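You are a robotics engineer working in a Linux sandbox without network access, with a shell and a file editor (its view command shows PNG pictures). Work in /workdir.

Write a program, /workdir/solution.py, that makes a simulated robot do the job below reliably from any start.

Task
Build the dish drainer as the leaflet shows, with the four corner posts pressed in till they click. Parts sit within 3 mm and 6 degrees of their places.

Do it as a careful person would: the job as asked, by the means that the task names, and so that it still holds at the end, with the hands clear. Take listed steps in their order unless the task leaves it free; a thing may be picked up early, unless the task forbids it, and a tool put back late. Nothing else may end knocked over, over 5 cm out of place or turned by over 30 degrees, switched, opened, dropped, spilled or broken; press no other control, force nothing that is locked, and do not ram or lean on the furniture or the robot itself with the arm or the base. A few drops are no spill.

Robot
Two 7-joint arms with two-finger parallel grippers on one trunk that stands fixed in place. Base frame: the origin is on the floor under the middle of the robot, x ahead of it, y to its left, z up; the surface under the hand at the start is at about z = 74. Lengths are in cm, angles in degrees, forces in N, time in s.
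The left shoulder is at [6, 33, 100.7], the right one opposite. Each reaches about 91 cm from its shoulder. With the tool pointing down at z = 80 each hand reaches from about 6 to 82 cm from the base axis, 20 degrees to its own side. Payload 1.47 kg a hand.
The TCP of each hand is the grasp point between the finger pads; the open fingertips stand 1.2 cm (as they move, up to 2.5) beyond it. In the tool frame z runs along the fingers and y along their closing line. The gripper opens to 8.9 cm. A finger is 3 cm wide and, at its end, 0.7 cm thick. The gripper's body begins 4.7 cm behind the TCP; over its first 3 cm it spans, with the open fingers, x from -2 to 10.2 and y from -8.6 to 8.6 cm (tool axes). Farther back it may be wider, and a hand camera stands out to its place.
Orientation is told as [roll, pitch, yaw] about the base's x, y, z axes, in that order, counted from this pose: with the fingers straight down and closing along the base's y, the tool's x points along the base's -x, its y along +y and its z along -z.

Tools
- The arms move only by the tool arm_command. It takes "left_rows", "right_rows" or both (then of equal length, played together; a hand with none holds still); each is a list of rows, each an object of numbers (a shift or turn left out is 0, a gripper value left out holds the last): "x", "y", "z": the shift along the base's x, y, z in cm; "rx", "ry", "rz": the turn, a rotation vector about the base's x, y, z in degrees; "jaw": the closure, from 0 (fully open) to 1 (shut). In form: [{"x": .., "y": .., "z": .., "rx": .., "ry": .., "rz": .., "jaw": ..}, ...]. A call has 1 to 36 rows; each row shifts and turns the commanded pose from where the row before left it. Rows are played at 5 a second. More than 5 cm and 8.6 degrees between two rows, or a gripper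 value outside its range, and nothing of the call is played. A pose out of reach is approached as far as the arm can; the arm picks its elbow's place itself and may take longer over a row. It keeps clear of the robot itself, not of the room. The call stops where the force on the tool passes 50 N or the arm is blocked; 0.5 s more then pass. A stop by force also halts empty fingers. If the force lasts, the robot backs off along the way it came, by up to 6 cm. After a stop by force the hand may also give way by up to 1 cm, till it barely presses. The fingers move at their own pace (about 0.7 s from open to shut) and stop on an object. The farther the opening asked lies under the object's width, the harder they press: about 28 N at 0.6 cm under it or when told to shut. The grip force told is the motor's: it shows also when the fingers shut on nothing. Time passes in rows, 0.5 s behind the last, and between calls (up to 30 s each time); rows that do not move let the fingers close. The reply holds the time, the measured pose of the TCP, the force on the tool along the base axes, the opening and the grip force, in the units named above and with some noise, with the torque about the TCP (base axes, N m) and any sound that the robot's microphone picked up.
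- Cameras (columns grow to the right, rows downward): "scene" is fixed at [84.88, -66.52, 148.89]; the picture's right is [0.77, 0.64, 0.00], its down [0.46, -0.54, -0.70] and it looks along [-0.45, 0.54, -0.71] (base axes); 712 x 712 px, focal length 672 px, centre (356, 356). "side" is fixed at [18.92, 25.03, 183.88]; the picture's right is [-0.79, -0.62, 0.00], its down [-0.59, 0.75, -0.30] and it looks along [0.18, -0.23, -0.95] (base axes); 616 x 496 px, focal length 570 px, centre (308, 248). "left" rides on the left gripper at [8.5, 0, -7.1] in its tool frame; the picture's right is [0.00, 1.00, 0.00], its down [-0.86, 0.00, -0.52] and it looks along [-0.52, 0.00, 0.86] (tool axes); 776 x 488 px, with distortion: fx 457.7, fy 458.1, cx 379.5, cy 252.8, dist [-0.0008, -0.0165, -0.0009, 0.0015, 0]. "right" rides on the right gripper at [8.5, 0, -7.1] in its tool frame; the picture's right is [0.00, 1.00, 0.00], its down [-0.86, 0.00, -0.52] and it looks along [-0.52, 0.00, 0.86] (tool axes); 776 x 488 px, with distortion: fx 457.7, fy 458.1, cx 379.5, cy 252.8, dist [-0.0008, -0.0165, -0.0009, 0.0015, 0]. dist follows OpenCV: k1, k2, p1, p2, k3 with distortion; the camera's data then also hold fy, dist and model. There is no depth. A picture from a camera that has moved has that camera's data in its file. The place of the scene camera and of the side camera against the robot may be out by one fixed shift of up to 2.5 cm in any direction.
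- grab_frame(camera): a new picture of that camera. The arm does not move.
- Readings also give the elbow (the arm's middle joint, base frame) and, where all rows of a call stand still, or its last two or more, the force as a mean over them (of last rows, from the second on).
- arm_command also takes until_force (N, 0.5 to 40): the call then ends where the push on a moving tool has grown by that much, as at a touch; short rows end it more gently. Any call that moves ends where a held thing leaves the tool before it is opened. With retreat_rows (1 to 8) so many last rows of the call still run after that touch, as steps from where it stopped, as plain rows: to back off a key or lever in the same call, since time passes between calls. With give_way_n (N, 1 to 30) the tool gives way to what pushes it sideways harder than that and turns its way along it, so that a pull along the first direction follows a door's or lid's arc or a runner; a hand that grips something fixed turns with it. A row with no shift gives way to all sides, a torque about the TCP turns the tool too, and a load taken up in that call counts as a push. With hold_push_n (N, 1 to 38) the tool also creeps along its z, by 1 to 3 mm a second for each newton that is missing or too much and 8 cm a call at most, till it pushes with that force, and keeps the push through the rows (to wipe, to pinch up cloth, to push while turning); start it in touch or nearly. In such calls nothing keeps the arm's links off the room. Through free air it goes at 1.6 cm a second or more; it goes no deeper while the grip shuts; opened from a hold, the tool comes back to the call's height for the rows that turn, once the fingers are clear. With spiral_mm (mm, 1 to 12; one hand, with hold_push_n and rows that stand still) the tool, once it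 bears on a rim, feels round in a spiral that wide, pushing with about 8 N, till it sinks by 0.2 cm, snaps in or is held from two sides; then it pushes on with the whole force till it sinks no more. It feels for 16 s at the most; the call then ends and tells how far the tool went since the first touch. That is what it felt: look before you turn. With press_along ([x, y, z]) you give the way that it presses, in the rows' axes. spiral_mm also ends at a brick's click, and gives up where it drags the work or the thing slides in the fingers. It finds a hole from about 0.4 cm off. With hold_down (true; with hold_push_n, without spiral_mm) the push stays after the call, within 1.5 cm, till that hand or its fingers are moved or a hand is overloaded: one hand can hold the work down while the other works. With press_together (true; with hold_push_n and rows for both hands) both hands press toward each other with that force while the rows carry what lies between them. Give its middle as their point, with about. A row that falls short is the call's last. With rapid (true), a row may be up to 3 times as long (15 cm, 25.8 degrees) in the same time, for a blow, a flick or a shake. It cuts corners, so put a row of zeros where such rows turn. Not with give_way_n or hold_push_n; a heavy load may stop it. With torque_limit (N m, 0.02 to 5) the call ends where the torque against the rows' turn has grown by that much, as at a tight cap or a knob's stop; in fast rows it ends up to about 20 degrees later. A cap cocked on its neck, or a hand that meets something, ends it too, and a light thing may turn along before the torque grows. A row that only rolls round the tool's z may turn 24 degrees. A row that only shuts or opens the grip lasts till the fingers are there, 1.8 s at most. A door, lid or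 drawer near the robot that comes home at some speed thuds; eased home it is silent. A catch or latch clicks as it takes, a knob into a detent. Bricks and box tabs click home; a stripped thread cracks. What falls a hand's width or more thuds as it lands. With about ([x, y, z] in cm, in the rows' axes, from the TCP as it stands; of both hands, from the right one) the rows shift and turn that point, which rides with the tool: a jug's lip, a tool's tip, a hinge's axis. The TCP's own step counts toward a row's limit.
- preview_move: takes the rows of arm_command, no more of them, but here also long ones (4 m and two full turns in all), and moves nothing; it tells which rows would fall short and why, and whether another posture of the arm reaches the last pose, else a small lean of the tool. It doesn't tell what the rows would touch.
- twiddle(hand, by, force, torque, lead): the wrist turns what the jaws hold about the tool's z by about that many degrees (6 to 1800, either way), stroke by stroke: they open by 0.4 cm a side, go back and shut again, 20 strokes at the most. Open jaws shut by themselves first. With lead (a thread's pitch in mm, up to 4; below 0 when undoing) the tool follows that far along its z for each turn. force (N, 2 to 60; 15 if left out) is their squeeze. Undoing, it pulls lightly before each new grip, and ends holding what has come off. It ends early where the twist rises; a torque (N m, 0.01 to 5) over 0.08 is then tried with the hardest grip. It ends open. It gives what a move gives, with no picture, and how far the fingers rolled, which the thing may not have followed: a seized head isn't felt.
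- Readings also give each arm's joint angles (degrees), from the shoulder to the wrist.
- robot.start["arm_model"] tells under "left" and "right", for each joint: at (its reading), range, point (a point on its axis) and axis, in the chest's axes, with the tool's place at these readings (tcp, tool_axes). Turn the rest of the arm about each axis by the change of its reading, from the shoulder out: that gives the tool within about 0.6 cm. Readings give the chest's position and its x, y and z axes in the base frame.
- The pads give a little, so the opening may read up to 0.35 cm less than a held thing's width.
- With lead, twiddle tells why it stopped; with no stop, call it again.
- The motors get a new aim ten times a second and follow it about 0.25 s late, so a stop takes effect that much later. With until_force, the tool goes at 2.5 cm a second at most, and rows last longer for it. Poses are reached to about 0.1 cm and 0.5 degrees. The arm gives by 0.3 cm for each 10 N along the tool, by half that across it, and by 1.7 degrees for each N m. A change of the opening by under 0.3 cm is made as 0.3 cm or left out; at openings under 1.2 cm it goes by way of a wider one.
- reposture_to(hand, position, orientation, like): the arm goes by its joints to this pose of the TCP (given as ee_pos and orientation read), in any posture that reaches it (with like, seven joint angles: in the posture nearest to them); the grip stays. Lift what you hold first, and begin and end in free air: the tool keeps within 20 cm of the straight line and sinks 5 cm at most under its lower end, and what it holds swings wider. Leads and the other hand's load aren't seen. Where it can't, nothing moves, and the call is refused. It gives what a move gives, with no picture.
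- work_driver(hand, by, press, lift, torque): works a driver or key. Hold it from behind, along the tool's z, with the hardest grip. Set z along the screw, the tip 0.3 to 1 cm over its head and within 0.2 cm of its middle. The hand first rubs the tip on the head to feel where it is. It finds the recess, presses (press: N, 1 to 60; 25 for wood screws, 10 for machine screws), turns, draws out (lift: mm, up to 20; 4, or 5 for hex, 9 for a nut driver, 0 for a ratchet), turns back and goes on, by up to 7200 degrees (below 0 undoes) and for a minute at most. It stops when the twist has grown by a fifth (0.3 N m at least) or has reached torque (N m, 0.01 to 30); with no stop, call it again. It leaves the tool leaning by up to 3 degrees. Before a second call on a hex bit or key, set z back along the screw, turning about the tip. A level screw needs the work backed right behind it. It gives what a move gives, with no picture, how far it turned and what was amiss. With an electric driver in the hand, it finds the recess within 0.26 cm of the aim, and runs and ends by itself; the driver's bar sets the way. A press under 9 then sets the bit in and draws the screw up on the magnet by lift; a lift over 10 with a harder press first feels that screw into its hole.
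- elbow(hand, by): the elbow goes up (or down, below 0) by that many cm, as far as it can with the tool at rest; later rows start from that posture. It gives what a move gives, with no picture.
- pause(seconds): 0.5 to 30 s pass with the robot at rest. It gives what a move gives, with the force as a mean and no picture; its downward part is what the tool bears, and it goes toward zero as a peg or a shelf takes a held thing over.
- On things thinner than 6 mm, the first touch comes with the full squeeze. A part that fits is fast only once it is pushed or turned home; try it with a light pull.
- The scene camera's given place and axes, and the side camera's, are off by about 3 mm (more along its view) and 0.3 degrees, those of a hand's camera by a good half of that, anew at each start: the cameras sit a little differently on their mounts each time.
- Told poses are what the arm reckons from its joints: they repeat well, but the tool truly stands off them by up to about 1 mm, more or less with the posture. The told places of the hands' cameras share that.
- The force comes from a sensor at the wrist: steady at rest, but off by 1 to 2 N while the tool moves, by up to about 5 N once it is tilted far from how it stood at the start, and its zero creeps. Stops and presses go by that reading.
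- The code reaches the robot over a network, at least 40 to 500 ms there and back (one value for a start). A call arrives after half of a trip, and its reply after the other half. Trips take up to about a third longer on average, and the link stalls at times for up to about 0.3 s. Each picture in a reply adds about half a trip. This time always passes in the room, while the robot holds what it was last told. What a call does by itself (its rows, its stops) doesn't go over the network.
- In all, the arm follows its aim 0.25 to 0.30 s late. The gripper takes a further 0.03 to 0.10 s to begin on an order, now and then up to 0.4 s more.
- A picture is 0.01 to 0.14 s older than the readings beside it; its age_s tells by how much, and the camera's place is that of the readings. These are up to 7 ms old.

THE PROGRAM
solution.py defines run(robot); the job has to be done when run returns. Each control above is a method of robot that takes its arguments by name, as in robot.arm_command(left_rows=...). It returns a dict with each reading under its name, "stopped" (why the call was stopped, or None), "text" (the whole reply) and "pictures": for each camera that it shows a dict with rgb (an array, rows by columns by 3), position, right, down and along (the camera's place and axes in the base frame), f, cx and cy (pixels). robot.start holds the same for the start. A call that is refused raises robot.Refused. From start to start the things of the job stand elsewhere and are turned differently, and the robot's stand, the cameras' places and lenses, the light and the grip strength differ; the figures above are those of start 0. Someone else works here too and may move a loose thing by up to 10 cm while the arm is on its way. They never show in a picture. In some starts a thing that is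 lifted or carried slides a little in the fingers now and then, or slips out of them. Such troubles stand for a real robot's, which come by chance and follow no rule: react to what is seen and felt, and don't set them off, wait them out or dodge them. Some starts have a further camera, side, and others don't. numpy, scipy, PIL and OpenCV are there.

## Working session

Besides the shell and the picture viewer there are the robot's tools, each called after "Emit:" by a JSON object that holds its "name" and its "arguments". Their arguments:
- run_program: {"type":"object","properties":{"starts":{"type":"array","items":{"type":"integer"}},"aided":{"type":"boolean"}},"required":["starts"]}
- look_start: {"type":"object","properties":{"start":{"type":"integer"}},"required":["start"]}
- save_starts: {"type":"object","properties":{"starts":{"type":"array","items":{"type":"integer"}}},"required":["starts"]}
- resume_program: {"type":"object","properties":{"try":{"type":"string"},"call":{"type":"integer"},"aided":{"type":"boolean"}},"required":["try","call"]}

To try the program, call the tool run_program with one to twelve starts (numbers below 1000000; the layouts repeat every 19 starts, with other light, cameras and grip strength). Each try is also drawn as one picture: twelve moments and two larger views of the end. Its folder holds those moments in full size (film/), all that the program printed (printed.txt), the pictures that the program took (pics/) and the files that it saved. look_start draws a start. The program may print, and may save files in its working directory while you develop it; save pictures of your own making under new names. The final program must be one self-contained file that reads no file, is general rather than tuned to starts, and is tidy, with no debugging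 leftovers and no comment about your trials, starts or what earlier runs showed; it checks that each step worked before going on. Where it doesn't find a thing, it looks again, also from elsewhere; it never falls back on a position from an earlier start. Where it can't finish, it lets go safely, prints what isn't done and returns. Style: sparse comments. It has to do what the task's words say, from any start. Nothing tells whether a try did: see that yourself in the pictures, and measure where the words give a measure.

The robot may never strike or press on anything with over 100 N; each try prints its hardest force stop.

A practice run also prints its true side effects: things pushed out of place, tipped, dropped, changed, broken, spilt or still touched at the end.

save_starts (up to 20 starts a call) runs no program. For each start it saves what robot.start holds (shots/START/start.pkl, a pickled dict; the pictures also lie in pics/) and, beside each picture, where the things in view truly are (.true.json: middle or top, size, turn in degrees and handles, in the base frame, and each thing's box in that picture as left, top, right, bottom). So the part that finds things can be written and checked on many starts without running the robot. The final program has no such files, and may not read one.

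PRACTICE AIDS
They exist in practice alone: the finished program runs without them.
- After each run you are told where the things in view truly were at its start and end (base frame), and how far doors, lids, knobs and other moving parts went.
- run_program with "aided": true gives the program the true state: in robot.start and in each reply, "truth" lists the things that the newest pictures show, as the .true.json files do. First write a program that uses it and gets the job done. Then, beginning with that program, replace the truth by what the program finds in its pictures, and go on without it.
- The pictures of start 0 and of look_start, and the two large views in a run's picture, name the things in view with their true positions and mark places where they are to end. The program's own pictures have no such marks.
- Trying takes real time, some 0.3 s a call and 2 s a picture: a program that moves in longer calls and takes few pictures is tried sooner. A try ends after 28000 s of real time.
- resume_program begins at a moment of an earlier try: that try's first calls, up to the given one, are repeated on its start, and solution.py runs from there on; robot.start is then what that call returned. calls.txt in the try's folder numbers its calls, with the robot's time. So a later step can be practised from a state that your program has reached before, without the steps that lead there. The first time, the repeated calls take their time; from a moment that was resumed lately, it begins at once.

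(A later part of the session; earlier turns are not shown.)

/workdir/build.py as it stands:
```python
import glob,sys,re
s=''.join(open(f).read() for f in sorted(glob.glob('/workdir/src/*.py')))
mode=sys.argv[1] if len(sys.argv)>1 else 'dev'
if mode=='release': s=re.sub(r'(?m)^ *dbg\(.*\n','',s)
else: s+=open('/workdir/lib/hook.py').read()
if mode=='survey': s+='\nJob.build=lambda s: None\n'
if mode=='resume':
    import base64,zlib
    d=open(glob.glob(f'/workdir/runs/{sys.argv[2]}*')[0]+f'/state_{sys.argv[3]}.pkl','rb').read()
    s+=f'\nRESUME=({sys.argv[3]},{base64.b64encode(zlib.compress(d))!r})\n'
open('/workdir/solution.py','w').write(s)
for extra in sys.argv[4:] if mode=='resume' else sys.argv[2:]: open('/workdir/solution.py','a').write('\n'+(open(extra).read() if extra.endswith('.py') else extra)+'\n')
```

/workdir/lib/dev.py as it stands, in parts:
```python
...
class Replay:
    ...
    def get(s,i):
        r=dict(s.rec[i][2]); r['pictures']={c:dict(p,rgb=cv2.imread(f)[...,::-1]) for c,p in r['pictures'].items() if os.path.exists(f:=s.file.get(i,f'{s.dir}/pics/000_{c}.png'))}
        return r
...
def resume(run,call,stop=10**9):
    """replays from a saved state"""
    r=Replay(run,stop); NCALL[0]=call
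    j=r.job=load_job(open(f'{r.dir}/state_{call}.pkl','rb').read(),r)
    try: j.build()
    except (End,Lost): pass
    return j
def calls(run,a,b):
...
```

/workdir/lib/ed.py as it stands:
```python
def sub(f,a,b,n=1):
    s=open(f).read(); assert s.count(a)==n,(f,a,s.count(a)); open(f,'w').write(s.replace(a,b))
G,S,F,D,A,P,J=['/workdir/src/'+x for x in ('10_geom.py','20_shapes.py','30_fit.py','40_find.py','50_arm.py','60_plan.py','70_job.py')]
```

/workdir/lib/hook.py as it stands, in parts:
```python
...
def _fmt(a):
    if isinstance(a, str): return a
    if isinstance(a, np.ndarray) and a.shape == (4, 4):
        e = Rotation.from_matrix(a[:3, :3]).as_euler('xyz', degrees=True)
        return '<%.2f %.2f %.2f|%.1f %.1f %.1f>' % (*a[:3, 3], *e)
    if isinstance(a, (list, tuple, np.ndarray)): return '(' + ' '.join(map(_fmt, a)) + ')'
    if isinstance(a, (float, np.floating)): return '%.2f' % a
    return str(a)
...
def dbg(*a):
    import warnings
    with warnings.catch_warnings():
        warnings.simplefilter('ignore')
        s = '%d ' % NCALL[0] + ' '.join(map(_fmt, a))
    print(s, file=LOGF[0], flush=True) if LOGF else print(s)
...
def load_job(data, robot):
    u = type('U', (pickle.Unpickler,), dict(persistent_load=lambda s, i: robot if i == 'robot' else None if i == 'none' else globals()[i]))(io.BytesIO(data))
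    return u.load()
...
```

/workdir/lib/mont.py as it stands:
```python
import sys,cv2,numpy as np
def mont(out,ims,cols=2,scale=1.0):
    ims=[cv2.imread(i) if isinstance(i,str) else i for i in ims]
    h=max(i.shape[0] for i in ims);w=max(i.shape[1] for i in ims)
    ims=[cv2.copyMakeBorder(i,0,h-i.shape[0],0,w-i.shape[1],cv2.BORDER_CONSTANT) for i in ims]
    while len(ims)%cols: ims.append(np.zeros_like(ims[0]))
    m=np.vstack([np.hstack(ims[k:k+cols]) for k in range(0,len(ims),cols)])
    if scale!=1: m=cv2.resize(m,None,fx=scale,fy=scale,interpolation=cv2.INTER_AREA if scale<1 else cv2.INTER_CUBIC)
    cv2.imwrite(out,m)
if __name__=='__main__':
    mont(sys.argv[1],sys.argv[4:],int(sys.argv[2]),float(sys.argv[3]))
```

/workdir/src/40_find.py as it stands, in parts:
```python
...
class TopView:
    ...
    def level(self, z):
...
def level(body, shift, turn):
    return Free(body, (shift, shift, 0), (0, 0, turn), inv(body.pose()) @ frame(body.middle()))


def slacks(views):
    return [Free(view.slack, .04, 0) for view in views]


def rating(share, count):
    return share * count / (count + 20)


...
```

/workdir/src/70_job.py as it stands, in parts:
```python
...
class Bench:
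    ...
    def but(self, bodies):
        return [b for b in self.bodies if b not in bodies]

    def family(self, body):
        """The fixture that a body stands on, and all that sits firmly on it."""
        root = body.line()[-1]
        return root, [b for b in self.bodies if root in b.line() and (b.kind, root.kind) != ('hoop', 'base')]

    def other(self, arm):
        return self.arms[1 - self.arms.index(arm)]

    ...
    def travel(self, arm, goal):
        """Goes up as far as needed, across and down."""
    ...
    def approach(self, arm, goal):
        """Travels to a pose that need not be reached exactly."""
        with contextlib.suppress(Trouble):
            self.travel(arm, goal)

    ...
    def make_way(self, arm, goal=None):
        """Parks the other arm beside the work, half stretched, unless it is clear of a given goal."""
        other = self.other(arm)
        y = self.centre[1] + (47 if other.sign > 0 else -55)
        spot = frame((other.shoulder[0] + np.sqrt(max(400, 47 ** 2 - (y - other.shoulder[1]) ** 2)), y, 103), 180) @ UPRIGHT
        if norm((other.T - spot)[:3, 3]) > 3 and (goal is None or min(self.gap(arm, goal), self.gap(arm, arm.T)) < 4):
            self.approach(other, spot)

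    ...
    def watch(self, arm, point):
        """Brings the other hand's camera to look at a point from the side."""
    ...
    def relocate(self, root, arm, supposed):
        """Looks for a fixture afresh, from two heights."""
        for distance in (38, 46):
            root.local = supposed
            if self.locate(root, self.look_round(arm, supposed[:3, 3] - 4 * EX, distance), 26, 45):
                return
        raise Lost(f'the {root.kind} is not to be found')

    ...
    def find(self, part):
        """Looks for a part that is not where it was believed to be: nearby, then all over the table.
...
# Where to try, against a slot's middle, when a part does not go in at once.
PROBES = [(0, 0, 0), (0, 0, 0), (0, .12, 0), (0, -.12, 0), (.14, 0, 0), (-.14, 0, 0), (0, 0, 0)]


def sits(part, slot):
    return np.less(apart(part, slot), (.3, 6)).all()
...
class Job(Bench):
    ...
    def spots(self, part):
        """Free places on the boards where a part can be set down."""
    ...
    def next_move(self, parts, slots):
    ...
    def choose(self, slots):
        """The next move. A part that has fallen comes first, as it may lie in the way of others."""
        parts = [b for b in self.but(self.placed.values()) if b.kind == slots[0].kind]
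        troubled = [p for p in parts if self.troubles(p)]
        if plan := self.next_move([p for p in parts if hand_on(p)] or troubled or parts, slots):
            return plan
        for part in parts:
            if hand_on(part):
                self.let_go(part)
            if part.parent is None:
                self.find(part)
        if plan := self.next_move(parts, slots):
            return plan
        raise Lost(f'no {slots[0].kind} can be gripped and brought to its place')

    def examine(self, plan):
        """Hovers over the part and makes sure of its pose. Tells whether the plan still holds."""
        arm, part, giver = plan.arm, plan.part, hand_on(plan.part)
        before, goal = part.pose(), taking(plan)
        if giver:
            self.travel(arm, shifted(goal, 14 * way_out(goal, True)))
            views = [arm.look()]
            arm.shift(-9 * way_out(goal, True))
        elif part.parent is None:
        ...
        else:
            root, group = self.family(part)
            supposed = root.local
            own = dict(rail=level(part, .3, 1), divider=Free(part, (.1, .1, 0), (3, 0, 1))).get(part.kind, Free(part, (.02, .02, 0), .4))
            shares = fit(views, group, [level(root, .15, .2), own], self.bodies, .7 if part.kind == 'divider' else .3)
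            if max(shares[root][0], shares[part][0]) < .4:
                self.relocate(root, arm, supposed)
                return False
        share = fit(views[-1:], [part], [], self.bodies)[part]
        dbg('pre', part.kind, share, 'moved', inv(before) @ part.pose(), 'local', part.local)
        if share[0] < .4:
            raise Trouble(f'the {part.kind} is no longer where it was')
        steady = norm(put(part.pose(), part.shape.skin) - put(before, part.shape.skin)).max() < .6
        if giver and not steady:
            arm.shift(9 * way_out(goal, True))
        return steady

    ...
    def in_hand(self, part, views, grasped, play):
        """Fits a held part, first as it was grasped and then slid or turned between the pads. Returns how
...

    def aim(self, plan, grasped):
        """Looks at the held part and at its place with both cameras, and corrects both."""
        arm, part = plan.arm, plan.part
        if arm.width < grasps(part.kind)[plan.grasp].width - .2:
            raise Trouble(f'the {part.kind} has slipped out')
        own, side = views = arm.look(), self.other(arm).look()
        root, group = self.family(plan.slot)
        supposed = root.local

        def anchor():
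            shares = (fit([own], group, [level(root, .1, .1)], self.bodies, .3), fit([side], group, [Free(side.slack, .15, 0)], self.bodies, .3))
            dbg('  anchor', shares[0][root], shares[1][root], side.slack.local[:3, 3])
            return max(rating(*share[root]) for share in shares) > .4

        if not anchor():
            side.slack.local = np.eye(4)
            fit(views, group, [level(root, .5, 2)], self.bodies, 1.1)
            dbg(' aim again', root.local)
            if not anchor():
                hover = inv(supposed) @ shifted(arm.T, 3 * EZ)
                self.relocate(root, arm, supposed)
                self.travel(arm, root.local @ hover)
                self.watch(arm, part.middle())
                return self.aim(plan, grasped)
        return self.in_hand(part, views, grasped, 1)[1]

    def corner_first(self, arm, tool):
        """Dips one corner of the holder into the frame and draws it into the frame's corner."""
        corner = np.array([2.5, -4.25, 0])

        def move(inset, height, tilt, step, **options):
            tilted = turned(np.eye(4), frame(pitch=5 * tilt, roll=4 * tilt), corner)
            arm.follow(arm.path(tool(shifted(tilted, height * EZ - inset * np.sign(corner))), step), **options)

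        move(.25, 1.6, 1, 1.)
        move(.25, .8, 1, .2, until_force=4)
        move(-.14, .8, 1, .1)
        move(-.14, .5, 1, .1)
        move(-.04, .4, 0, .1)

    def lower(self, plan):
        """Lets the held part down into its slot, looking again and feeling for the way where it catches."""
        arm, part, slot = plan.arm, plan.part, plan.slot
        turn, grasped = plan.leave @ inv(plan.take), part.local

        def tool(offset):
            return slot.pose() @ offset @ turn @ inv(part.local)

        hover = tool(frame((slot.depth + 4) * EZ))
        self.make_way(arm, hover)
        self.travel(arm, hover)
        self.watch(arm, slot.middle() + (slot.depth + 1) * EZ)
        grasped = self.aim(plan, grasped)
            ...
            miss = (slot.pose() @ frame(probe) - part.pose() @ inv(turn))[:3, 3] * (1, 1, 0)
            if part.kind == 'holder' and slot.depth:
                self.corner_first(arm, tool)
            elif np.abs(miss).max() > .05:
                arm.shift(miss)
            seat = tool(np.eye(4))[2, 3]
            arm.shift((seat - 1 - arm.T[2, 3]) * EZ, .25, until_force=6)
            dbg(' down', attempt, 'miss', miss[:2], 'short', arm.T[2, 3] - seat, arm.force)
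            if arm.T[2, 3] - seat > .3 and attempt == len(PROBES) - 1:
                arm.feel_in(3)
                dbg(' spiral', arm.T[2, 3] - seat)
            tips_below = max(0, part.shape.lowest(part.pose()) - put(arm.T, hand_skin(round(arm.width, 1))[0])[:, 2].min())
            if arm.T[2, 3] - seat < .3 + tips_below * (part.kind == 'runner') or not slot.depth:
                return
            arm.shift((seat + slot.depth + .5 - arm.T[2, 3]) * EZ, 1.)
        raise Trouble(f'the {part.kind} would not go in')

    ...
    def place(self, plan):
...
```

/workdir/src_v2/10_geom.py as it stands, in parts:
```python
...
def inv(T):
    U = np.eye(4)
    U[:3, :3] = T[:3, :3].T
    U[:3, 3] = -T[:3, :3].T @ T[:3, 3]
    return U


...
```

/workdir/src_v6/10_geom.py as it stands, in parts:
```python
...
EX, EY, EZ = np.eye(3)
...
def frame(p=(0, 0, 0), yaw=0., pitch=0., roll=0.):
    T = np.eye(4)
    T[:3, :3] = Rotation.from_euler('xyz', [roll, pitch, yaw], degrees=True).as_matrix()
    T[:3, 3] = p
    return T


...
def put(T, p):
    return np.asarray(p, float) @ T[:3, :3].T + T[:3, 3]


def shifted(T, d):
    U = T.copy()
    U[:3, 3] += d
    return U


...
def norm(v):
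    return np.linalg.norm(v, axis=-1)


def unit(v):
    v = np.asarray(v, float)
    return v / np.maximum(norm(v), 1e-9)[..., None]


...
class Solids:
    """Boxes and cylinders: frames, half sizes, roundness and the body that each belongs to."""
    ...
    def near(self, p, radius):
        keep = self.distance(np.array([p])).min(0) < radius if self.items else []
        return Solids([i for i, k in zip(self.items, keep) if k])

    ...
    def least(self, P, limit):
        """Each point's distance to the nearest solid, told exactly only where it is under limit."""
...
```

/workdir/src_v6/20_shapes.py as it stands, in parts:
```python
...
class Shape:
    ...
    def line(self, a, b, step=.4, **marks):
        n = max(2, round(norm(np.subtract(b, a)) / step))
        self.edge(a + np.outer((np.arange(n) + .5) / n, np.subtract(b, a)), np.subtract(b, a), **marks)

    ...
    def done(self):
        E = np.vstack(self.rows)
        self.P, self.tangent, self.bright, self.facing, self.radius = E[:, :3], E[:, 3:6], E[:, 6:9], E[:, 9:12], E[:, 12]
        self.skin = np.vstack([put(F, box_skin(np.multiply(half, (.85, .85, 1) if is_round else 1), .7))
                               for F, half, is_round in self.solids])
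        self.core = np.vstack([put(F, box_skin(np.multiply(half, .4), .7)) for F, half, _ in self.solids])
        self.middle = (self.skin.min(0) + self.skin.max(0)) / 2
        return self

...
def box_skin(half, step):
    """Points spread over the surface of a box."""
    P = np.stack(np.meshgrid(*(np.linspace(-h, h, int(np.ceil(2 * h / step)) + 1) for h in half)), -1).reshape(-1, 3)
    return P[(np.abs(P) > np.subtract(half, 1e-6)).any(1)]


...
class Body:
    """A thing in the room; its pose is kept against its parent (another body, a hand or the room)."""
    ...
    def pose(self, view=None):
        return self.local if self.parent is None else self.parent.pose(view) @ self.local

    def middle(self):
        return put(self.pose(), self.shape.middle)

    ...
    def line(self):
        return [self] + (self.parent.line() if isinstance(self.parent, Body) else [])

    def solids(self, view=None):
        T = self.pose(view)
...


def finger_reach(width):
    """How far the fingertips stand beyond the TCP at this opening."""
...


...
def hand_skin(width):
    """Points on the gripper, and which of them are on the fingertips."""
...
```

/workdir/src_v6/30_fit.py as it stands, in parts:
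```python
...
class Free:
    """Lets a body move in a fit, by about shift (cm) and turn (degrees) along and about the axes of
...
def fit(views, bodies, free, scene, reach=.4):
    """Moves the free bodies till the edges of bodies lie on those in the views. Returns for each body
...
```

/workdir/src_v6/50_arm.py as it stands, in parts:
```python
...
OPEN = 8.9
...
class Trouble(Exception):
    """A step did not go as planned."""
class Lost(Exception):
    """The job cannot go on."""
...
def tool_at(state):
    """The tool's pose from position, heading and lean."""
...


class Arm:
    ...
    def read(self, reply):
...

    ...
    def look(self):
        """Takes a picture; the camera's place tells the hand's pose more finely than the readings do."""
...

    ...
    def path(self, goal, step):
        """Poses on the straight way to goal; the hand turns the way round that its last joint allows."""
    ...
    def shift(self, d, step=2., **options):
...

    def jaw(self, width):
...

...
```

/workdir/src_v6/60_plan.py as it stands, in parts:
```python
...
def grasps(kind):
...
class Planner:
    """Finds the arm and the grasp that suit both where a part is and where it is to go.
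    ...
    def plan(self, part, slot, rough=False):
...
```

```bash
cd /workdir && grep -l "aim again" runs/01[6-9]_*/log.txt runs/02[01]_*/log.txt; cat > v/e2.py <<'EOF'
import sys; sys.path.insert(0,'lib')
from ed import *
s=open(J).read()
a=s.index("    def aim(self, plan, grasped):"); b=s.index("    def corner_first(")
s=s[:a]+'''    def anchor(self, plan):
        """Looks with both cameras and corrects the fixture under a held part. Returns the views if it shows."""
        own, side = views = plan.arm.look(), self.other(plan.arm).look()
        root, group = self.family(plan.slot)
        shares = (fit([own], group, [level(root, .1, .1)], self.bodies, .3)[root],
                  fit([side], group, [Free(side.slack, .15, 0)], self.bodies, .3)[root])
        dbg('  anchor', *shares, side.slack.local[:3, 3])
        return views if max(rating(*share) for share in shares) > .4 else None

    def aim(self, plan, grasped):
        """Makes sure of both the held part and its place. Returns how the part is now grasped."""
        arm, part, root = plan.arm, plan.part, plan.slot.line()[-1]
        if arm.width < grasps(part.kind)[plan.grasp].width - .2:
            raise Trouble(f'the {part.kind} has slipped out')
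        supposed = root.local
        if not (views := self.anchor(plan)):
            dbg(' aim again', root.local)
            hover = inv(supposed) @ shifted(arm.T, 3 * EZ)
            self.relocate(root, arm, supposed)
            self.travel(arm, root.local @ hover)
            self.watch(arm, part.middle())
            if not (views := self.anchor(plan)):
                raise Trouble(f'the {root.kind} does not show under the hand')
        return self.in_hand(part, views, grasped, 1)[1]

'''+s[b:]
open(J,'w').write(s)
sub(J,"share = fit(views[-1:], [part], [], self.bodies)[part]","share = fit(views[-1:], [part], slacks(views[-1:]), self.bodies, .15)[part]")
sub(J,"(-.14, 0, 0), (0, 0, 0)]\n","(-.14, 0, 0), (0, 0, 0)]\n# How far above its seat a part may seem to stop and yet be in; these two can only catch much higher up.\nLEEWAY = dict(divider=.8, post=.7)\n")
sub(J,"""        turn, grasped = plan.leave @ inv(plan.take), part.local
""","""        turn, grasped, leeway = plan.leave @ inv(plan.take), part.local, LEEWAY.get(part.kind, .3)
""")
sub(J,"if arm.T[2, 3] - seat > .3 and attempt","if arm.T[2, 3] - seat > leeway and attempt")
sub(J,"if arm.T[2, 3] - seat < .3 + tips_below","if arm.T[2, 3] - seat < leeway + tips_below")
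sub(J,"""        if plan := self.next_move(parts, slots):
            return plan
        raise Lost(f'no {slots[0].kind} can be gripped and brought to its place')
""","""        pushes = 0
        while not (plan := self.next_move(parts, slots)):
            pushes += 1
            if pushes > 5 or not any(self.push_free(part) for part in parts if part.parent is None):
                raise Lost(f'no {slots[0].kind} can be gripped and brought to its place')
        return plan

    def push_free(self, part):
        \"\"\"Slides a part out of a place where it cannot be gripped. Tells whether there was a way to.\"\"\"
        planner = Planner(self.arms, [s for s in self.planner().solids if s[3] is not part], [], None, .6)
        for way in planner.slides(part, self.centre[0] - 19):
            if found := planner.pushing(part, way):
                arm, start = found
                dbg('PUSH', part.kind, part.pose(), way, arm.side, start)
                self.make_way(arm)
                arm.jaw(0)
                self.approach(arm, shifted(start, 3 * EZ))
                arm.shift(-3 * EZ, .25, until_force=3)
                if norm((arm.T - start)[:3, 3]) < 1:
                    arm.shift(way + .4 * unit(way), .5, until_force=6)
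                    part.local = shifted(part.local, (arm.T - start)[:3, 3] * (1, 1, 0) - .4 * unit(way))
                    arm.shift(-.4 * unit(way))
                dbg(' pushed', (arm.T - start)[:3, 3], arm.force)
                arm.shift(5 * EZ)
                self.find(part)
                return True
        return False
""")
open(P,'a').write('''
    def can_take(self, part):
        return any(self.best(arm, part, g, [min(grasp.width + grasp.margins[0], OPEN)])
                   for (g, grasp), arm in itertools.product(enumerate(grasps(part.kind)), self.arms))

    def slides(self, part, front):
        """The ways in which a part can slide without coming nearer than x = front, the most freeing first."""
        T, shape, found = part.pose(), part.shape, []
        walls = Solids([s for s in self.solids if s[0][2, 3] + np.abs(s[0][2, :3]) @ s[1] > shape.lowest(T) + .25])
        walls, skin, core = walls.near(part.middle(), 32), put(T, shape.skin), put(T, shape.core)
        axis = unit(max(T[:2, :3].T * np.ptp(shape.skin, axis=0)[:, None], key=norm))
        for yaw in range(0, 360, 30):
            way, best = put(frame(yaw=yaw), (*axis, 0)), (-np.inf, None)
            caught = (walls.least(core, .1) < 0).sum()
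            for length in np.arange(.25, 14.1, .25):
                P = skin + length * way
                if (walls.least(core + length * way, .1) < 0).sum() > caught or P[:, 0].min() < min(front, skin[:, 0].min()):
                    break
                if length % 2 == 0:
                    merit = walls.least(P, 3).mean() + self.can_take(Body(part.kind, shifted(T, length * way))) - length / 30
                    best = max(best, (merit, length * way), key=lambda f: f[0])
            found.append(best)
        return [way for _, way in sorted(found, key=lambda f: -f[0]) if way is not None]

    def pushing(self, part, way):
        """An arm, and a pose just short of the part, from which shut fingers can push it along a way."""
        (skin, tips), ahead, steps = hand_skin(0), unit(way), np.arange(-15, 5, .25)
        own, need, lowest = Solids(part.solids()), np.where(tips, .11, .35), part.shape.lowest(part.pose())
        course = [rise * EZ for rise in (0, 1, 2.5, 5)] + [s * ahead for s in np.arange(1, norm(way) + 1.4)]
        leans = [(0, 0, 0)] + [np.radians(lean) * put(frame(yaw=yaw), ahead) for lean in (18, 35) for yaw in range(0, 360, 90)]
        for lean, height, aside, yaw in itertools.product(leans, (.13, .6, 2), (0, -.6, .6, -1.2, 1.2), range(0, 360, 90)):
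            T = tool_at(np.r_[0, 0, 0, np.degrees(np.arctan2(way[1], way[0])) + yaw, lean])
            T = shifted(T, part.middle() + aside * np.cross(EZ, ahead) - put(T, finger_reach(0) * EZ))
            T = shifted(T, (lowest + height - put(T, skin)[:, 2].min()) * EZ)
            ends = put(T, skin[skin[:, 2] > finger_reach(0) - .6])
            gaps = own.least((ends + steps[:, None, None] * ahead).reshape(-1, 3), .5).reshape(len(steps), -1).min(1)
            for step in steps[:-4][(gaps[:-4] > .4) & (gaps[1:-3] <= .4) & (gaps[4:] < .05)]:
                start = shifted(T, step * ahead)
                P = put(start, skin)
                strain, arm = min(((max(a.strain(start), a.strain(shifted(start, way))), a) for a in self.arms), key=lambda f: f[0])
                if strain < np.inf and all(own.least(P + d, .3).min() > .2 for d in course[:4]) \\
                        and all((self.around(part).least(P + d, .6) >= need).all() for d in course):
                    return arm, start
''')
EOF
python v/e2.py; python build.py dev; cat t22.py; grep -l "can be gripped" runs/019*/printed.txt runs/02*/printed.txt | while read f; do echo $f $(ls $(dirname $f) | grep state_ | sed 's/state_//; s/.pkl//' | sort -n | tail -1) $(tail -1 $(dirname $f)/calls.txt | cut -d' ' -f1) $(grep -h "can be gripped" $f | tail -1 | cut -c1-60); done
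```

```text
# plans for the last saved state of a run: t22.py RUN...
import sys,time,warnings; sys.path.insert(0,'lib'); warnings.simplefilter('ignore')
from dev import *
import dev
for run in sys.argv[1:]:
    d=glob.glob(f'runs/{run}*')[0]; st=max(int(f.split('_')[-1][:-4]) for f in glob.glob(d+'/state_*.pkl'))
    j=load_job(open(f'{d}/state_{st}.pkl','rb').read(),None); j.failed=[]
    kind=list(j.slots)[-1]; todo=[s for s in j.slots[kind] if s not in j.placed]
    parts=[b for b in j.but(j.placed.values()) if b.kind==kind and b.parent is None]; t=time.time()
    p=j.next_move(parts,todo)
    print(run,kind,dev._fmt(parts[0].pose()),p and (p.arm.side,round(p.cost,1),dev._fmt(p.take),p.opening),'%.0fs'%(time.time()-t),flush=True)
runs/019_start40/printed.txt 504 674 Stopped: no post can be gripped and brought to its place
runs/019_start45/printed.txt 255 270 Stopped: no divider can be gripped and brought to its place
runs/019_start55/printed.txt 243 259 Stopped: no hoop can be gripped and brought to its place
runs/019_start66/printed.txt 191 282 Stopped: no runner can be gripped and brought to its place
runs/020_start48/printed.txt 226 235 Stopped: no hoop can be gripped and brought to its place
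runs/020_start57/printed.txt 573 588 Stopped: no post can be gripped and brought to its place
runs/020_start60/printed.txt 329 337 Stopped: no divider can be gripped and brought to its place
runs/020_start61/printed.txt 387 398 Stopped: no rail can be gripped and brought to its place
runs/020_start73/printed.txt 954 962 Stopped: no hoop can be gripped and brought to its place
runs/022_start128/printed.txt 738 746 Stopped: no holder can be gripped and brought to its place
runs/022_start129/printed.txt 472 480 Stopped: no peg can be gripped and brought to its place
```

```bash
cd /workdir && cat > t24.py <<'EOF'
# push plans for the last saved state of a run: t24.py RUN...
import sys,time,warnings; sys.path.insert(0,'lib'); warnings.simplefilter('ignore')
from dev import *
import dev
f=lambda *a:' '.join(dev._fmt(x) for x in a).replace('0.00','0').replace('-0 ','0 ')
for run in sys.argv[1:]:
    d=glob.glob(f'runs/{run}*')[0]; st=max(int(f.split('_')[-1][:-4]) for f in glob.glob(d+'/state_*.pkl'))
    j=load_job(open(f'{d}/state_{st}.pkl','rb').read(),None); j.failed=[]
    kind=list(j.slots)[-1]; todo=[s for s in j.slots[kind] if s not in j.placed]
    part=[b for b in j.but(j.placed.values()) if b.kind==kind and b.parent is None][0]; t=time.time()
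    pl=Planner(j.arms,[s for s in j.planner().solids if s[3] is not part],[],None,.6)
    ways=pl.slides(part,j.centre[0]-19); t1=time.time()-t
    print(run,kind,f(part.middle()-j.centre,part.pose()),len(ways),'ways %.0fs'%t1,flush=True)
    for i,w in enumerate(ways):
        r=pl.pushing(part,w)
        if r:
            part.local=shifted(part.local,w); t2=time.time()-t; p=j.next_move([part],todo)
            print('   ',i,f(w),r[0].side,f(r[1]),'%.0fs'%t2,'then',p and (p.arm.side,round(p.cost,1)),flush=True); break
EOF
(python t24.py 019_start40 019_start45 019_start55 020_start48 020_start57 > v/o1.txt 2>&1 &  python t24.py 020_start60 020_start61 020_start73 022_start128 022_start129 > v/o2.txt 2>&1; wait); cat v/o1.txt v/o2.txt
```

```text
019_start40 post (24.57 -7.48 0.95) <72.56 -11.71 74.92|72.3 88.3 -7.5> 10 ways 100s
    8 (2.47 -13.78 0) right <70.30 -10.31 76.94|162.0 0.0 100.1> 138s then ('right', np.float64(1.9))
019_start45 divider (-11.53 -14.95 1.35) <40.73 -5.14 74.72|82.4 -14.6 65.2> 8 ways 1s
    1 (-1.79 0.90 0) left <50.79 -9.35 78.90|180.0 -18.0 -116.8> 6s then ('right', 0.0)
019_start55 hoop (23.89 5.29 1.75) <78.99 0.14 76.36|-127.1 76.5 139.0> 6 ways 2s
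020_start48 hoop (14.00 14.19 1.57) <74.10 29.54 75.66|-93.7 72.0 167.6> 2 ways 1s
    0 (-1.20 -7.91 0) left <74.50 24.37 76.67|180.0 0.0 81.4> 1s then None
020_start57 post (0.13 -29.68 1.70) <53.58 -32.80 75.70|-164.4 90.0 0.0> 6 ways 8s
    5 (-3.87 -1.00 0) right <54.85 -32.51 78.54|180.0 -35.0 104.4> 27s then ('right', np.float64(1.6))
020_start60 divider (-9.90 -16.36 0.15) <51.97 -18.05 74.15|90.0 0.0 -97.1> 6 ways 4s
    1 (-1.98 0.25 0) left <53.29 -18.21 76.63|180.0 0.0 -97.1> 7s then None
020_start61 rail (-5.51 -27.86 1.90) <57.22 -26.86 75.90|90.0 -0.0 -0.9> 3 ways 2s
    2 (1.75 0.97 0) right <54.51 -30.43 77.63|180.0 0.0 -60.9> 7s then None
020_start73 hoop (3.91 15.74 1.86) <46.42 2.66 75.99|-102.8 82.0 -45.0> 1 ways 0s
    0 (-2.00 0.07 0) right <46.96 6.36 77.63|180.0 0.0 -2.0> 0s then ('right', np.float64(0.3))
022_start128 holder (0.42 -10.50 5.49) <47.74 -7.33 75.55|0.3 -20.2 -85.6> 10 ways 9s
    0 (9.97 0.79 0) right <41.44 -7.15 79.27|-162.0 0.0 4.5> 11s then ('right', 0.0)
022_start129 peg (-6.79 -14.82 0.65) <58.90 -3.31 74.65|178.0 90.0 0.0> 7 ways 46s
    6 (2.00 0.07 0) left <50.99 -4.79 77.54|-180.0 35.0 -178.0> 108s then None
```

```bash
cd /workdir && cat > v/e3.py <<'EOF'
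import sys; sys.path.insert(0,'lib')
from ed import *
s=open(P).read()
a=s.index("    def pushing(self")
s=s[:a]+'''    def touching(self, part, way):
        """An arm, and a pose in which its shut fingertips bear on top of a part and can draw it along a way."""
        (skin, tips), ahead = hand_skin(0), unit(way)
        surface, core = (put(part.pose(), P) for P in (part.shape.skin, part.shape.core))
        tops = []
        for p in sorted(core, key=lambda p: norm(p - part.middle() - ahead)):
            if all(norm((p - top)[:2]) > 1.5 for top in tops):
                tops.append(np.r_[p[:2], surface[norm((surface - p)[:, :2]) < 1.6, 2].max()])
        course = [rise * EZ for rise in (1, 2.5, 5)] + [s * way - .2 * EZ for s in np.linspace(0, 1, int(norm(way)) + 1)]
        leans = [(0, 0, 0)] + [np.radians(lean) * put(frame(yaw=yaw), ahead) for lean in (15, 30) for yaw in range(0, 360, 90)]
        for top, lean, yaw, x in itertools.product(tops[:8], leans, range(0, 360, 90), (0, -1, 1)):
            T = tool_at(np.r_[0, 0, 0, np.degrees(np.arctan2(way[1], way[0])) + yaw, lean])
            ends = put(T, [(x, y, finger_reach(0)) for y in (-.7, .7)] + [(np.sign(-T[2, 0]) * 1.55, 0, finger_reach(0))])
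            T = shifted(T, top - ends[ends[:, 2] < ends[:, 2].min() + .01][:2].mean(0))
            arm = min(self.arms, key=lambda a: max(a.strain(T), a.strain(shifted(T, way))))
            if max(arm.strain(T), arm.strain(shifted(T, way))) < np.inf \\
                    and all((self.around(part).least(put(T, skin) + d, .6) >= np.where(tips, .08, .35)).all() for d in course):
                return arm, T
'''
open(P,'w').write(s)
sub(P,"walls.least(P, 3).mean() + self.can_take(","walls.least(P, 3).mean() + 2 * self.can_take(")
s=open(J).read()
a=s.index("        pushes = 0\n"); b=s.index("    def examine(")
s=s[:a]+'''        strokes = 0
        while not (plan := self.next_move(parts, slots)):
            strokes += 1
            if strokes > 6 or not any(self.draw_out(part) for part in parts if part.parent is None):
                raise Lost(f'no {slots[0].kind} can be gripped and brought to its place')
        return plan

    def draw_out(self, part):
        """Slides a part out of a place where it cannot be gripped. Tells whether there was a way to."""
        planner = Planner(self.arms, [s for s in self.planner().solids if s[3] is not part], [], None, .6)
        for way in planner.slides(part, self.centre[0] - 20.5):
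            if found := planner.touching(part, way):
                arm, start = found
                dbg('PUSH', part.kind, part.pose(), way, arm.side, start)
                self.make_way(arm)
                arm.jaw(0)
                self.approach(arm, shifted(start, 2 * EZ))
                if arm.shift(-2.6 * EZ, .15, until_force=3) and norm((arm.T - start)[:3, 3]) < .7:
                    arm.shift(-.12 * EZ)
                    dbg(' bear', (arm.T - start)[:3, 3], arm.force)
                    arm.shift(way, .5, until_force=10)
                    part.local = shifted(part.local, (arm.T - start)[:3, 3] * (1, 1, 0))
                dbg(' pushed', (arm.T - start)[:3, 3], arm.force)
                arm.shift(5 * EZ)
                self.find(part)
                return True
        return False

'''+s[b:]
open(J,'w').write(s)
EOF
python v/e3.py; python build.py dev; sed -i 's/pl.pushing/pl.touching/; s/-19)/-20.5)/' t24.py
(python t24.py 019_start45 019_start55 020_start48 020_start57 019_start40 > v/o1.txt 2>&1 &  python t24.py 020_start60 020_start61 020_start73 022_start128 022_start129 > v/o2.txt 2>&1; wait); cat v/o1.txt v/o2.txt
```

```text
019_start45 divider (-11.53 -14.95 1.35) <40.73 -5.14 74.72|82.4 -14.6 65.2> 8 ways 1s
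    0 (-3.57 1.80 0) right <44.03 -6.51 78.34|180.0 0.0 -26.8> 2s then ('right', 0.0)
019_start55 hoop (23.89 5.29 1.75) <78.99 0.14 76.36|-127.1 76.5 139.0> 6 ways 2s
    1 (-5.35 -2.71 0) left <73.68 -4.21 79.43|-150.0 0.0 -153.1> 12s then ('right', np.float64(1.6))
020_start48 hoop (14.00 14.19 1.57) <74.10 29.54 75.66|-93.7 72.0 167.6> 2 ways 1s
    0 (-1.20 -7.91 0) left <72.62 21.78 78.83|180.0 0.0 81.4> 1s then None
020_start57 post (0.13 -29.68 1.70) <53.58 -32.80 75.70|-164.4 90.0 0.0> 6 ways 6s
    0 (2.80 -2.86 0) right <50.93 -32.87 78.80|180.0 0.0 134.4> 6s then ('right', np.float64(8.3))
019_start40 post (24.57 -7.48 0.95) <72.56 -11.71 74.92|72.3 88.3 -7.5> 10 ways 73s
020_start60 divider (-9.90 -16.36 0.15) <51.97 -18.05 74.15|90.0 0.0 -97.1> 6 ways 4s
    0 (-4.79 3.62 0) right <46.47 -17.08 76.80|180.0 0.0 142.9> 4s then ('left', np.float64(0.0))
020_start61 rail (-5.51 -27.86 1.90) <57.22 -26.86 75.90|90.0 -0.0 -0.9> 3 ways 2s
    0 (12.01 -7.19 0) right <57.88 -27.85 79.30|180.0 0.0 149.1> 2s then ('right', np.float64(2.9))
020_start73 hoop (3.91 15.74 1.86) <46.42 2.66 75.99|-102.8 82.0 -45.0> 1 ways 0s
    0 (-2.00 0.07 0) right <45.49 8.36 78.14|180.0 0.0 -2.0> 0s then ('right', np.float64(0.3))
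022_start128 holder (0.42 -10.50 5.49) <47.74 -7.33 75.55|0.3 -20.2 -85.6> 10 ways 7s
    0 (9.97 0.79 0) left <48.59 -5.46 86.79|-180.0 0.0 -175.5> 7s then ('right', 0.0)
022_start129 peg (-6.79 -14.82 0.65) <58.90 -3.31 74.65|178.0 90.0 0.0> 7 ways 41s
```

```bash
cd /workdir && cat > v/e4.py <<'EOF'
import sys; sys.path.insert(0,'lib')
from ed import *
s=open(P).read()
a=s.index("    def touching(self")
s=s[:a]+'''    def touching(self, part, way):
        """An arm, and a pose in which its shut fingertips bear on top of a part and can draw it along a way."""
        (skin, tips), ahead, own, spots = hand_skin(0), unit(way), Solids(part.solids()), []
        for p in sorted(put(part.pose(), part.shape.axes), key=lambda p: norm(p - part.middle() - ahead)):
            if all(norm((p - spot)[:2]) > 1.5 for spot in spots):
                spots.append(p)
        course = [s * way - .15 * EZ for s in np.linspace(0, 1, int(norm(way)) + 1)] + [rise * EZ for rise in (1, 2.5, 5)]
        leans = [(0, 0, 0)] + [np.radians(lean) * put(frame(yaw=yaw), ahead) for lean in (12, 28) for yaw in range(0, 360, 90)]
        for spot, lean, yaw, x in itertools.product(spots[:8], leans, range(0, 360, 90), (0, -1.2, 1.2)):
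            T = tool_at(np.r_[0, 0, 0, np.degrees(np.arctan2(way[1], way[0])) + yaw, lean])
            T = shifted(T, spot - put(T, (x, 0, finger_reach(0))))
            while (gap := own.least(put(T, skin), .1).min()) < 0:
                T = shifted(T, (.04 - gap) * EZ)
            strain, arm = min(((a.strain(T) + a.strain(shifted(T, way)), a) for a in self.arms), key=lambda f: f[0])
            if strain < np.inf and all((self.around(part).least(put(T, skin) + d, .6) > np.where(tips, .08, .35)).all() for d in course):
                return arm, T
'''
open(P,'w').write(s)
sub(S,"        self.middle = (","        self.axes = np.vstack([put(F, box_skin(np.where(half == np.max(half), half, .01), .7)) for F, half, _ in self.solids])\n        self.middle = (")
EOF
python v/e4.py; python build.py dev
(python t24.py 019_start45 019_start55 020_start48 020_start57 019_start40 > v/o1.txt 2>&1 &  python t24.py 020_start60 020_start61 020_start73 022_start128 022_start129 > v/o2.txt 2>&1; wait); cat v/o1.txt v/o2.txt
```

```text
019_start45 divider (-11.53 -14.95 1.35) <40.73 -5.14 74.72|82.4 -14.6 65.2> 8 ways 2s
    0 (-3.57 1.80 0) right <44.22 -6.89 78.30|180.0 0.0 -26.8> 2s then ('right', 0.0)
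019_start55 hoop (23.89 5.29 1.75) <78.99 0.14 76.36|-127.1 76.5 139.0> 6 ways 2s
    0 (-4.37 -6.70 0) right <73.80 -5.28 79.07|180.0 -28.0 -33.1> 5s then ('right', np.float64(1.6))
020_start48 hoop (14.00 14.19 1.57) <74.10 29.54 75.66|-93.7 72.0 167.6> 2 ways 0s
    0 (-1.20 -7.91 0) left <73.34 21.59 78.36|180.0 0.0 81.4> 1s then None
020_start57 post (0.13 -29.68 1.70) <53.58 -32.80 75.70|-164.4 90.0 0.0> 6 ways 8s
    0 (2.80 -2.86 0) right <51.14 -32.75 78.92|180.0 0.0 134.4> 8s then ('right', np.float64(8.3))
019_start40 post (24.57 -7.48 0.95) <72.56 -11.71 74.92|72.3 88.3 -7.5> 10 ways 92s
    3 (-7.87 -1.41 0) right <71.40 -17.97 77.39|180.0 -28.0 10.1> 101s then ('left', np.float64(2.1))
020_start60 divider (-9.90 -16.36 0.15) <51.97 -18.05 74.15|90.0 0.0 -97.1> 6 ways 3s
    0 (-4.79 3.62 0) right <46.11 -17.31 76.84|180.0 0.0 142.9> 3s then ('left', np.float64(0.0))
020_start61 rail (-5.51 -27.86 1.90) <57.22 -26.86 75.90|90.0 -0.0 -0.9> 3 ways 2s
    0 (12.01 -7.19 0) right <58.24 -27.58 79.34|180.0 0.0 149.1> 2s then ('right', np.float64(2.9))
020_start73 hoop (3.91 15.74 1.86) <46.42 2.66 75.99|-102.8 82.0 -45.0> 1 ways 0s
    0 (-2.00 0.07 0) right <45.22 8.18 78.16|180.0 0.0 -2.0> 0s then ('right', np.float64(0.3))
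022_start128 holder (0.42 -10.50 5.49) <47.74 -7.33 75.55|0.3 -20.2 -85.6> 10 ways 8s
    0 (9.97 0.79 0) left <48.61 -6.12 86.37|-180.0 0.0 -175.5> 8s then ('right', 0.0)
022_start129 peg (-6.79 -14.82 0.65) <58.90 -3.31 74.65|178.0 90.0 0.0> 7 ways 40s
    0 (-8.00 -0.28 0) right <53.22 -4.70 77.85|152.0 0.0 92.0> 41s then None
```

```bash
cd /workdir && cat > resume.py <<'EOF'
# resume.py RUN:CALL ... : one dev build that resumes any of these states, stopping after the next fitted part
import sys,subprocess,base64,zlib,glob
subprocess.run(['python','build.py','dev'])
S=[]
for a in sys.argv[1:]:
    run,call=a.split(':'); d=glob.glob(f'runs/{run}*')[0]
    t=[float(l.split()[1]) for l in open(d+'/calls.txt') if l.split()[0]==call][0]
    S.append((t,int(call),base64.b64encode(zlib.compress(open(f'{d}/state_{call}.pkl','rb').read()))))
open('solution.py','a').write(f'''
STATES={S!r}
STOP_AFTER=1
_run2=run
def run(robot):
    global RESUME
    RESUME=min(STATES,key=lambda s:abs(s[0]-robot.start['time']))[1:]
    _run2(robot)
''')
print([s[:2] for s in S])
EOF
python resume.py 022_start129:472 020_start60:329 020_start61:387 020_start48:226 020_start57:573 019_start55:243
```

```text
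[(865.0, 472), (661.5, 329), (740.9, 387), (590.6, 226), (1084.8, 573), (462.0, 243)]
```

Emit:
{"name": "resume_program", "arguments": {"try": "022_start129", "call": 472}}

```text
start 129: the program ran to its end; ended at 1398 s after 147 calls; force stops 0; side effects: none; picture: runs/023_start129/film.png
truly, at the start (base frame, cm): drainer base middle [62.6, 11.5, 75.2], turned -89.0 degrees; hoop runner middle [65.2, 60.9, 74.8], turned -29.0 degrees; hoop runner middle [41.2, 24.9, 75.5], turned 93.0 degrees; plate hoop middle [63.2, 50.8, 79.4], turned -91.0 degrees; plate hoop middle [63.2, 46.7, 79.4], turned -91.0 degrees; plate hoop middle [63.1, 42.6, 79.4], turned -91.0 degrees; plate hoop middle [63.0, 38.5, 79.4], turned -91.0 degrees; plate hoop middle [62.9, 34.4, 79.4], turned -91.0 degrees; plate hoop middle [62.9, 30.3, 79.4], turned -91.0 degrees; side rail middle [58.5, -32.4, 75.7], turned 0.0 degrees; side rail middle [58.5, -27.6, 75.7], turned 0.0 degrees; cup peg middle [48.0, -14.7, 78.6], turned -90.0 degrees; cup peg middle [55.0, -14.7, 78.6], turned -90.0 degrees; cup peg middle [62.0, -14.7, 78.6], turned -90.0 degrees; cup peg middle [69.0, -14.7, 78.6], turned -90.0 degrees; cutlery holder middle [76.0, -23.3, 78.2], turned -1.0 degrees
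truly, at the end (base frame, cm): drainer base middle [62.5, 11.3, 75.2], turned -90.0 degrees; hoop runner middle [58.5, 14.5, 75.5], turned -90.0 degrees; hoop runner middle [66.5, 14.6, 75.5], turned 90.0 degrees; plate hoop middle [62.5, 8.3, 78.9], turned -89.0 degrees; plate hoop middle [62.5, 10.7, 78.9], turned -89.0 degrees; plate hoop middle [62.5, 13.3, 78.9], turned -89.0 degrees; plate hoop middle [62.5, 15.8, 78.9], turned -89.0 degrees; plate hoop middle [62.5, 18.3, 78.9], turned -89.0 degrees; plate hoop middle [62.4, 20.8, 78.9], turned -89.0 degrees; side rail middle [70.7, 11.4, 82.0], turned 90.0 degrees; side rail middle [54.3, 11.3, 82.0], turned 90.0 degrees; cup peg middle [54.3, 15.8, 84.7], turned -75.0 degrees; cup peg middle [70.7, 16.0, 84.7], turned -60.0 degrees; cup peg middle [54.0, -3.6, 74.6], turned -91.0 degrees; cup peg middle [54.4, 6.7, 84.7], turned 45.0 degrees; cutlery holder middle [62.6, 1.9, 78.9], turned -90.0 degrees
                       ~~~~~~~~~~~^^^^^^
  File "solution.py", line 1887, in choose
    return _choose(s, *a, **k)
  File "solution.py", line 1423, in choose
    raise Lost(f'no {slots[0].kind} can be gripped and brought to its place')
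<run_path>.Lost: no peg can be gripped and brought to its place
```

Emit:
{"name": "resume_program", "arguments": {"try": "020_start60", "call": 329}}

```text
start 60: the program ran to its end; ended at 894 s after 98 calls; force stops 0; side effects: none; picture: runs/024_start60/film.png
truly, at the start (base frame, cm): drainer base middle [57.1, -1.1, 75.2], turned -90.0 degrees; hoop runner middle [46.2, 24.3, 75.8], turned -102.0 degrees; hoop runner middle [37.4, 29.8, 75.0], turned 97.0 degrees; plate hoop middle [62.2, 39.2, 79.4], turned -86.0 degrees; plate hoop middle [62.4, 35.1, 79.4], turned -86.0 degrees; plate hoop middle [62.7, 31.0, 79.4], turned -86.0 degrees; plate hoop middle [63.0, 26.9, 79.4], turned -86.0 degrees; plate hoop middle [63.2, 22.8, 79.4], turned -86.0 degrees; plate hoop middle [63.5, 18.7, 79.4], turned -86.0 degrees; side rail middle [54.3, -46.4, 75.7], turned -1.0 degrees; side rail middle [54.4, -41.6, 75.7], turned -1.0 degrees; cup peg middle [44.2, -28.5, 78.6], turned -91.0 degrees; cup peg middle [51.2, -28.7, 78.6], turned -91.0 degrees; cup peg middle [58.2, -28.8, 78.6], turned -91.0 degrees; cup peg middle [65.2, -28.9, 78.6], turned -91.0 degrees; cutlery holder middle [60.6, -35.4, 79.2], turned -91.0 degrees
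truly, at the end (base frame, cm): drainer base middle [57.0, -1.2, 75.2], turned -90.0 degrees; hoop runner middle [53.0, 2.0, 75.5], turned -89.0 degrees; hoop runner middle [61.0, 2.0, 75.5], turned -89.0 degrees; plate hoop middle [57.0, -4.3, 78.9], turned -89.0 degrees; plate hoop middle [57.0, -1.8, 78.9], turned -89.0 degrees; plate hoop middle [57.1, 0.7, 78.9], turned -89.0 degrees; plate hoop middle [56.9, 3.3, 78.9], turned -90.0 degrees; plate hoop middle [56.9, 5.7, 78.9], turned -89.0 degrees; plate hoop middle [56.9, 8.2, 78.9], turned -90.0 degrees; side rail middle [54.3, -46.4, 75.7], turned -1.0 degrees; side rail middle [54.4, -41.6, 75.7], turned -1.0 degrees; cup peg middle [44.2, -28.5, 78.6], turned -91.0 degrees; cup peg middle [51.2, -28.7, 78.6], turned -91.0 degrees; cup peg middle [58.2, -28.8, 78.6], turned -91.0 degrees; cup peg middle [65.2, -29.0, 78.6], turned -91.0 degrees; cutlery holder middle [57.0, -10.6, 78.9], turned -90.0 degrees

    ~~~~~~~~~^^^^^^^^^^^^^^^^^^^^^^^^^^^^^^^^^^^^^^^^
  File "solution.py", line 1770, in step
    self.check(plan)
    ~~~~~~~~~~^^^^^^
  File "solution.py", line 1909, in check
    if STOP_AFTER <= 0: raise Lost('dev stop')
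                        ^^^^^^^^^^^^^^^^^^^^^^
<run_path>.Lost: dev stop
```

```bash
cd /workdir && for r in 023 024; do grep -e PUSH -e pushed -e bear -e found -e == -e TROUBLE -e check runs/${r}_*/log.txt | cut -c1-170 | sed 's/-\?0\.00\?\b/0/g; s/\b0\././g' | head -32; echo; done
```

```text
479 found peg (55.63 -3.43 75.00) .54 <59.05 -2.62 73.11|-35.0 89.7 146.6>
486 found peg (55.78 -2.71 73.13) .53 <58.90 -2.69 73.21|32.2 89.6 -145.8>
493 found peg (57.42 -3.61 75.00) .77 <58.90 -3.28 74.65|177.9 90 0>
493 PUSH peg <58.90 -3.28 74.65|177.9 90 0> (-7.99 -.29 0) right <53.23 -4.68 77.85|152.0 0 92.1>
497  bear (.02 .03 -.24) (0 -.40 1.10)
498  pushed (-8.01 -.31 -.28) (-.40 -.50 -.80)
506 found peg (47.62 -3.71 75.00) .34 <52.36 -6.66 75.65|-179.8 90 0>
513 found peg (49.09 -6.65 75.65) .69 <58.10 -3.30 74.65|178.6 90 0>
513 PUSH peg <58.10 -3.30 74.65|178.6 90 0> (-8.00 -.19 0) right <52.41 -4.62 77.85|152.0 0 91.4>
517  bear (.01 .04 -.25) (-.20 -.50 1.50)
518  pushed (-7.95 -.18 -.30) (-.20 -.50 -.50)
526 found peg (46.88 -3.55 75.00) .32 <52.97 -6.64 75.65|179.8 90 0>
533 found peg (49.69 -6.66 75.65) .72 <57.12 -3.42 74.65|179.5 90 0>
533 PUSH peg <57.12 -3.42 74.65|179.5 90 0> (-8.00 -.07 0) right <50.34 -3.49 77.83|180 -28.0 .5>
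537  bear (-.11 .19 -.24) (-.70 -.40 1.50)
538  pushed (-8.06 .01 -.33) (0 -.30 -.10)
546 found peg (45.79 -3.44 75.00) .31 <52.92 -6.66 75.65|-179.9 90 0>
553 found peg (49.64 -6.65 75.65) .73 <57.11 -3.49 74.65|-179.8 90 0>
553 PUSH peg <57.11 -3.49 74.65|-179.8 90 0> (-8.00 .02 0) right <50.32 -3.46 77.83|180 -28.0 -.2>
558  bear (-.01 .14 -.21) (-.90 -.30 2.10)
559  pushed (-8.06 .09 -.31) (-.40 -.40 -.70)
567 found peg (45.77 -3.39 75.00) .20 <48.03 -14.78 75.87|4.0 7.1 1.3>
575 found peg (57.42 -3.61 75.00) .76 <57.14 -3.52 74.65|-179.5 90 0>
575 PUSH peg <57.14 -3.52 74.65|-179.5 90 0> (-8.00 .07 0) right <50.36 -3.45 77.83|180 -28.0 -.5>
579  bear (.02 .06 -.22) (-.90 -.80 1.30)
580  pushed (-7.93 .17 -.27) (-.50 -.30 -.50)
588 found peg (45.94 -3.32 75.00) .31 <46.28 -6.65 75.65|-.1 90 0>
596 found peg (49.55 -6.65 75.65) .69 <57.15 -3.54 74.65|-179.1 90 0>
596 PUSH peg <57.15 -3.54 74.65|-179.1 90 0> (-8.00 .13 0) right <50.37 -3.43 77.83|180 -28.0 -.9>
601  bear (0 .05 -.22) (-1.10 -.90 1.40)
602  pushed (-7.95 .15 -.31) (-.50 -.60 -.50)
611 found peg (45.93 -3.35 75.00) .32 <52.62 -6.64 75.65|179.9 90 0>

336 found divider (47.09 -17.44 75.00) .75 <51.98 -18.03 74.15|90 0 -96.9>
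336 PUSH divider <51.98 -18.03 74.15|90 0 -96.9> (-4.80 3.60 0) right <46.11 -17.31 76.82|180 0 143.1>
340  bear (-.14 .06 -.10) (-.70 0 3.40)
341  pushed (-5.04 3.66 -.09) (1.00 -.70 3.10)
349 found divider (42.05 -13.78 75.00) .71 <49.17 -18.03 74.15|90 0 -104.2>
349 PUSH divider <49.17 -18.03 74.15|90 0 -104.2> (-1.43 1.39 0) right <43.44 -16.57 76.82|180 0 45.8>
353  bear (.05 .02 -.10) (-.30 -.20 3.20)
354  pushed (-1.33 1.48 -.11) (.60 -.60 3.20)
362 found divider (43.06 -15.34 75.00) .75 <47.97 -17.94 74.15|90 0 -111.2>
362 == divider left .01 <0 2.34 5.85|90 90 0> <48.00 -4.02 90.27|-135.0 0 0> VIA
373 TROUBLE the grip missed <42.50 -15.82 76.72|180 .2 -21.2> 0
383 found divider (43.43 -16.18 75.00) .72 <47.90 -17.97 74.15|90 0 -113.9>
383 == divider left .19 <0 2.53 6.16|-180 82.0 90> <48.00 -4.02 90.27|-135.0 0 0> VIA
397 == divider right .34 <.29 0 .49|0 12.0 180> <0 0 .30|0 0 0> direct
427  check divider .59 67 <-.01 0 0|-.1 -.1 .1>
    self.check(plan)
  File "solution.py", line 1909, in check
```

Emit:
{"name": "resume_program", "arguments": {"try": "020_start61", "call": 387}}

```text
start 61: the program ran to its end; ended at 924 s after 61 calls; force stops 0; side effects: none; picture: runs/025_start61/film.png
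truly, at the start (base frame, cm): drainer base middle [62.8, 0.3, 75.2], turned -91.0 degrees; hoop runner middle [55.1, 34.8, 75.8], turned -88.0 degrees; hoop runner middle [42.3, 33.8, 75.5], turned -70.0 degrees; plate hoop middle [66.2, 45.4, 79.4], turned -88.0 degrees; plate hoop middle [66.3, 41.3, 79.4], turned -88.0 degrees; plate hoop middle [66.5, 37.2, 79.4], turned -88.0 degrees; plate hoop middle [66.6, 33.1, 79.4], turned -88.0 degrees; plate hoop middle [66.8, 29.0, 79.4], turned -88.0 degrees; plate hoop middle [66.9, 24.9, 79.4], turned -88.0 degrees; side rail middle [58.5, -42.4, 75.7], turned 0.0 degrees; side rail middle [58.5, -37.6, 75.7], turned 0.0 degrees; cup peg middle [48.0, -24.7, 78.6], turned -90.0 degrees; cup peg middle [55.0, -24.7, 78.6], turned -90.0 degrees; cup peg middle [62.0, -24.7, 78.6], turned -90.0 degrees; cup peg middle [69.0, -24.7, 78.6], turned -90.0 degrees; cutlery holder middle [58.5, -49.8, 78.2], turned 124.0 degrees
truly, at the end (base frame, cm): drainer base middle [62.7, 0.2, 75.2], turned -91.0 degrees; hoop runner middle [58.8, 3.5, 75.5], turned -91.0 degrees; hoop runner middle [66.8, 3.4, 75.5], turned -91.0 degrees; plate hoop middle [62.8, -2.8, 78.9], turned -91.0 degrees; plate hoop middle [62.8, -0.3, 78.9], turned -91.0 degrees; plate hoop middle [62.9, 2.2, 78.9], turned -91.0 degrees; plate hoop middle [62.8, 4.6, 78.9], turned -91.0 degrees; plate hoop middle [62.9, 7.1, 78.9], turned -91.0 degrees; plate hoop middle [62.9, 9.7, 78.9], turned -91.0 degrees; side rail middle [54.6, 0.4, 82.0], turned 89.0 degrees; side rail middle [71.0, 0.1, 82.0], turned -91.0 degrees; cup peg middle [48.0, -24.7, 78.6], turned -90.0 degrees; cup peg middle [55.0, -24.7, 78.6], turned -90.0 degrees; cup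 peg middle [62.0, -24.7, 78.6], turned -90.0 degrees; cup peg middle [69.0, -24.7, 78.6], turned -90.0 degrees; cutlery holder middle [62.5, -9.2, 78.9], turned 89.0 degrees
0, s * SOCKET_Y, FLOOR + SHOULDER)) for s in (-1, 1)])
  File "solution.py", line 1770, in step
    self.check(plan)
    ~~~~~~~~~~^^^^^^
  File "solution.py", line 1909, in check
    if STOP_AFTER <= 0: raise Lost('dev stop')
                        ^^^^^^^^^^^^^^^^^^^^^^
<run_path>.Lost: dev stop
```

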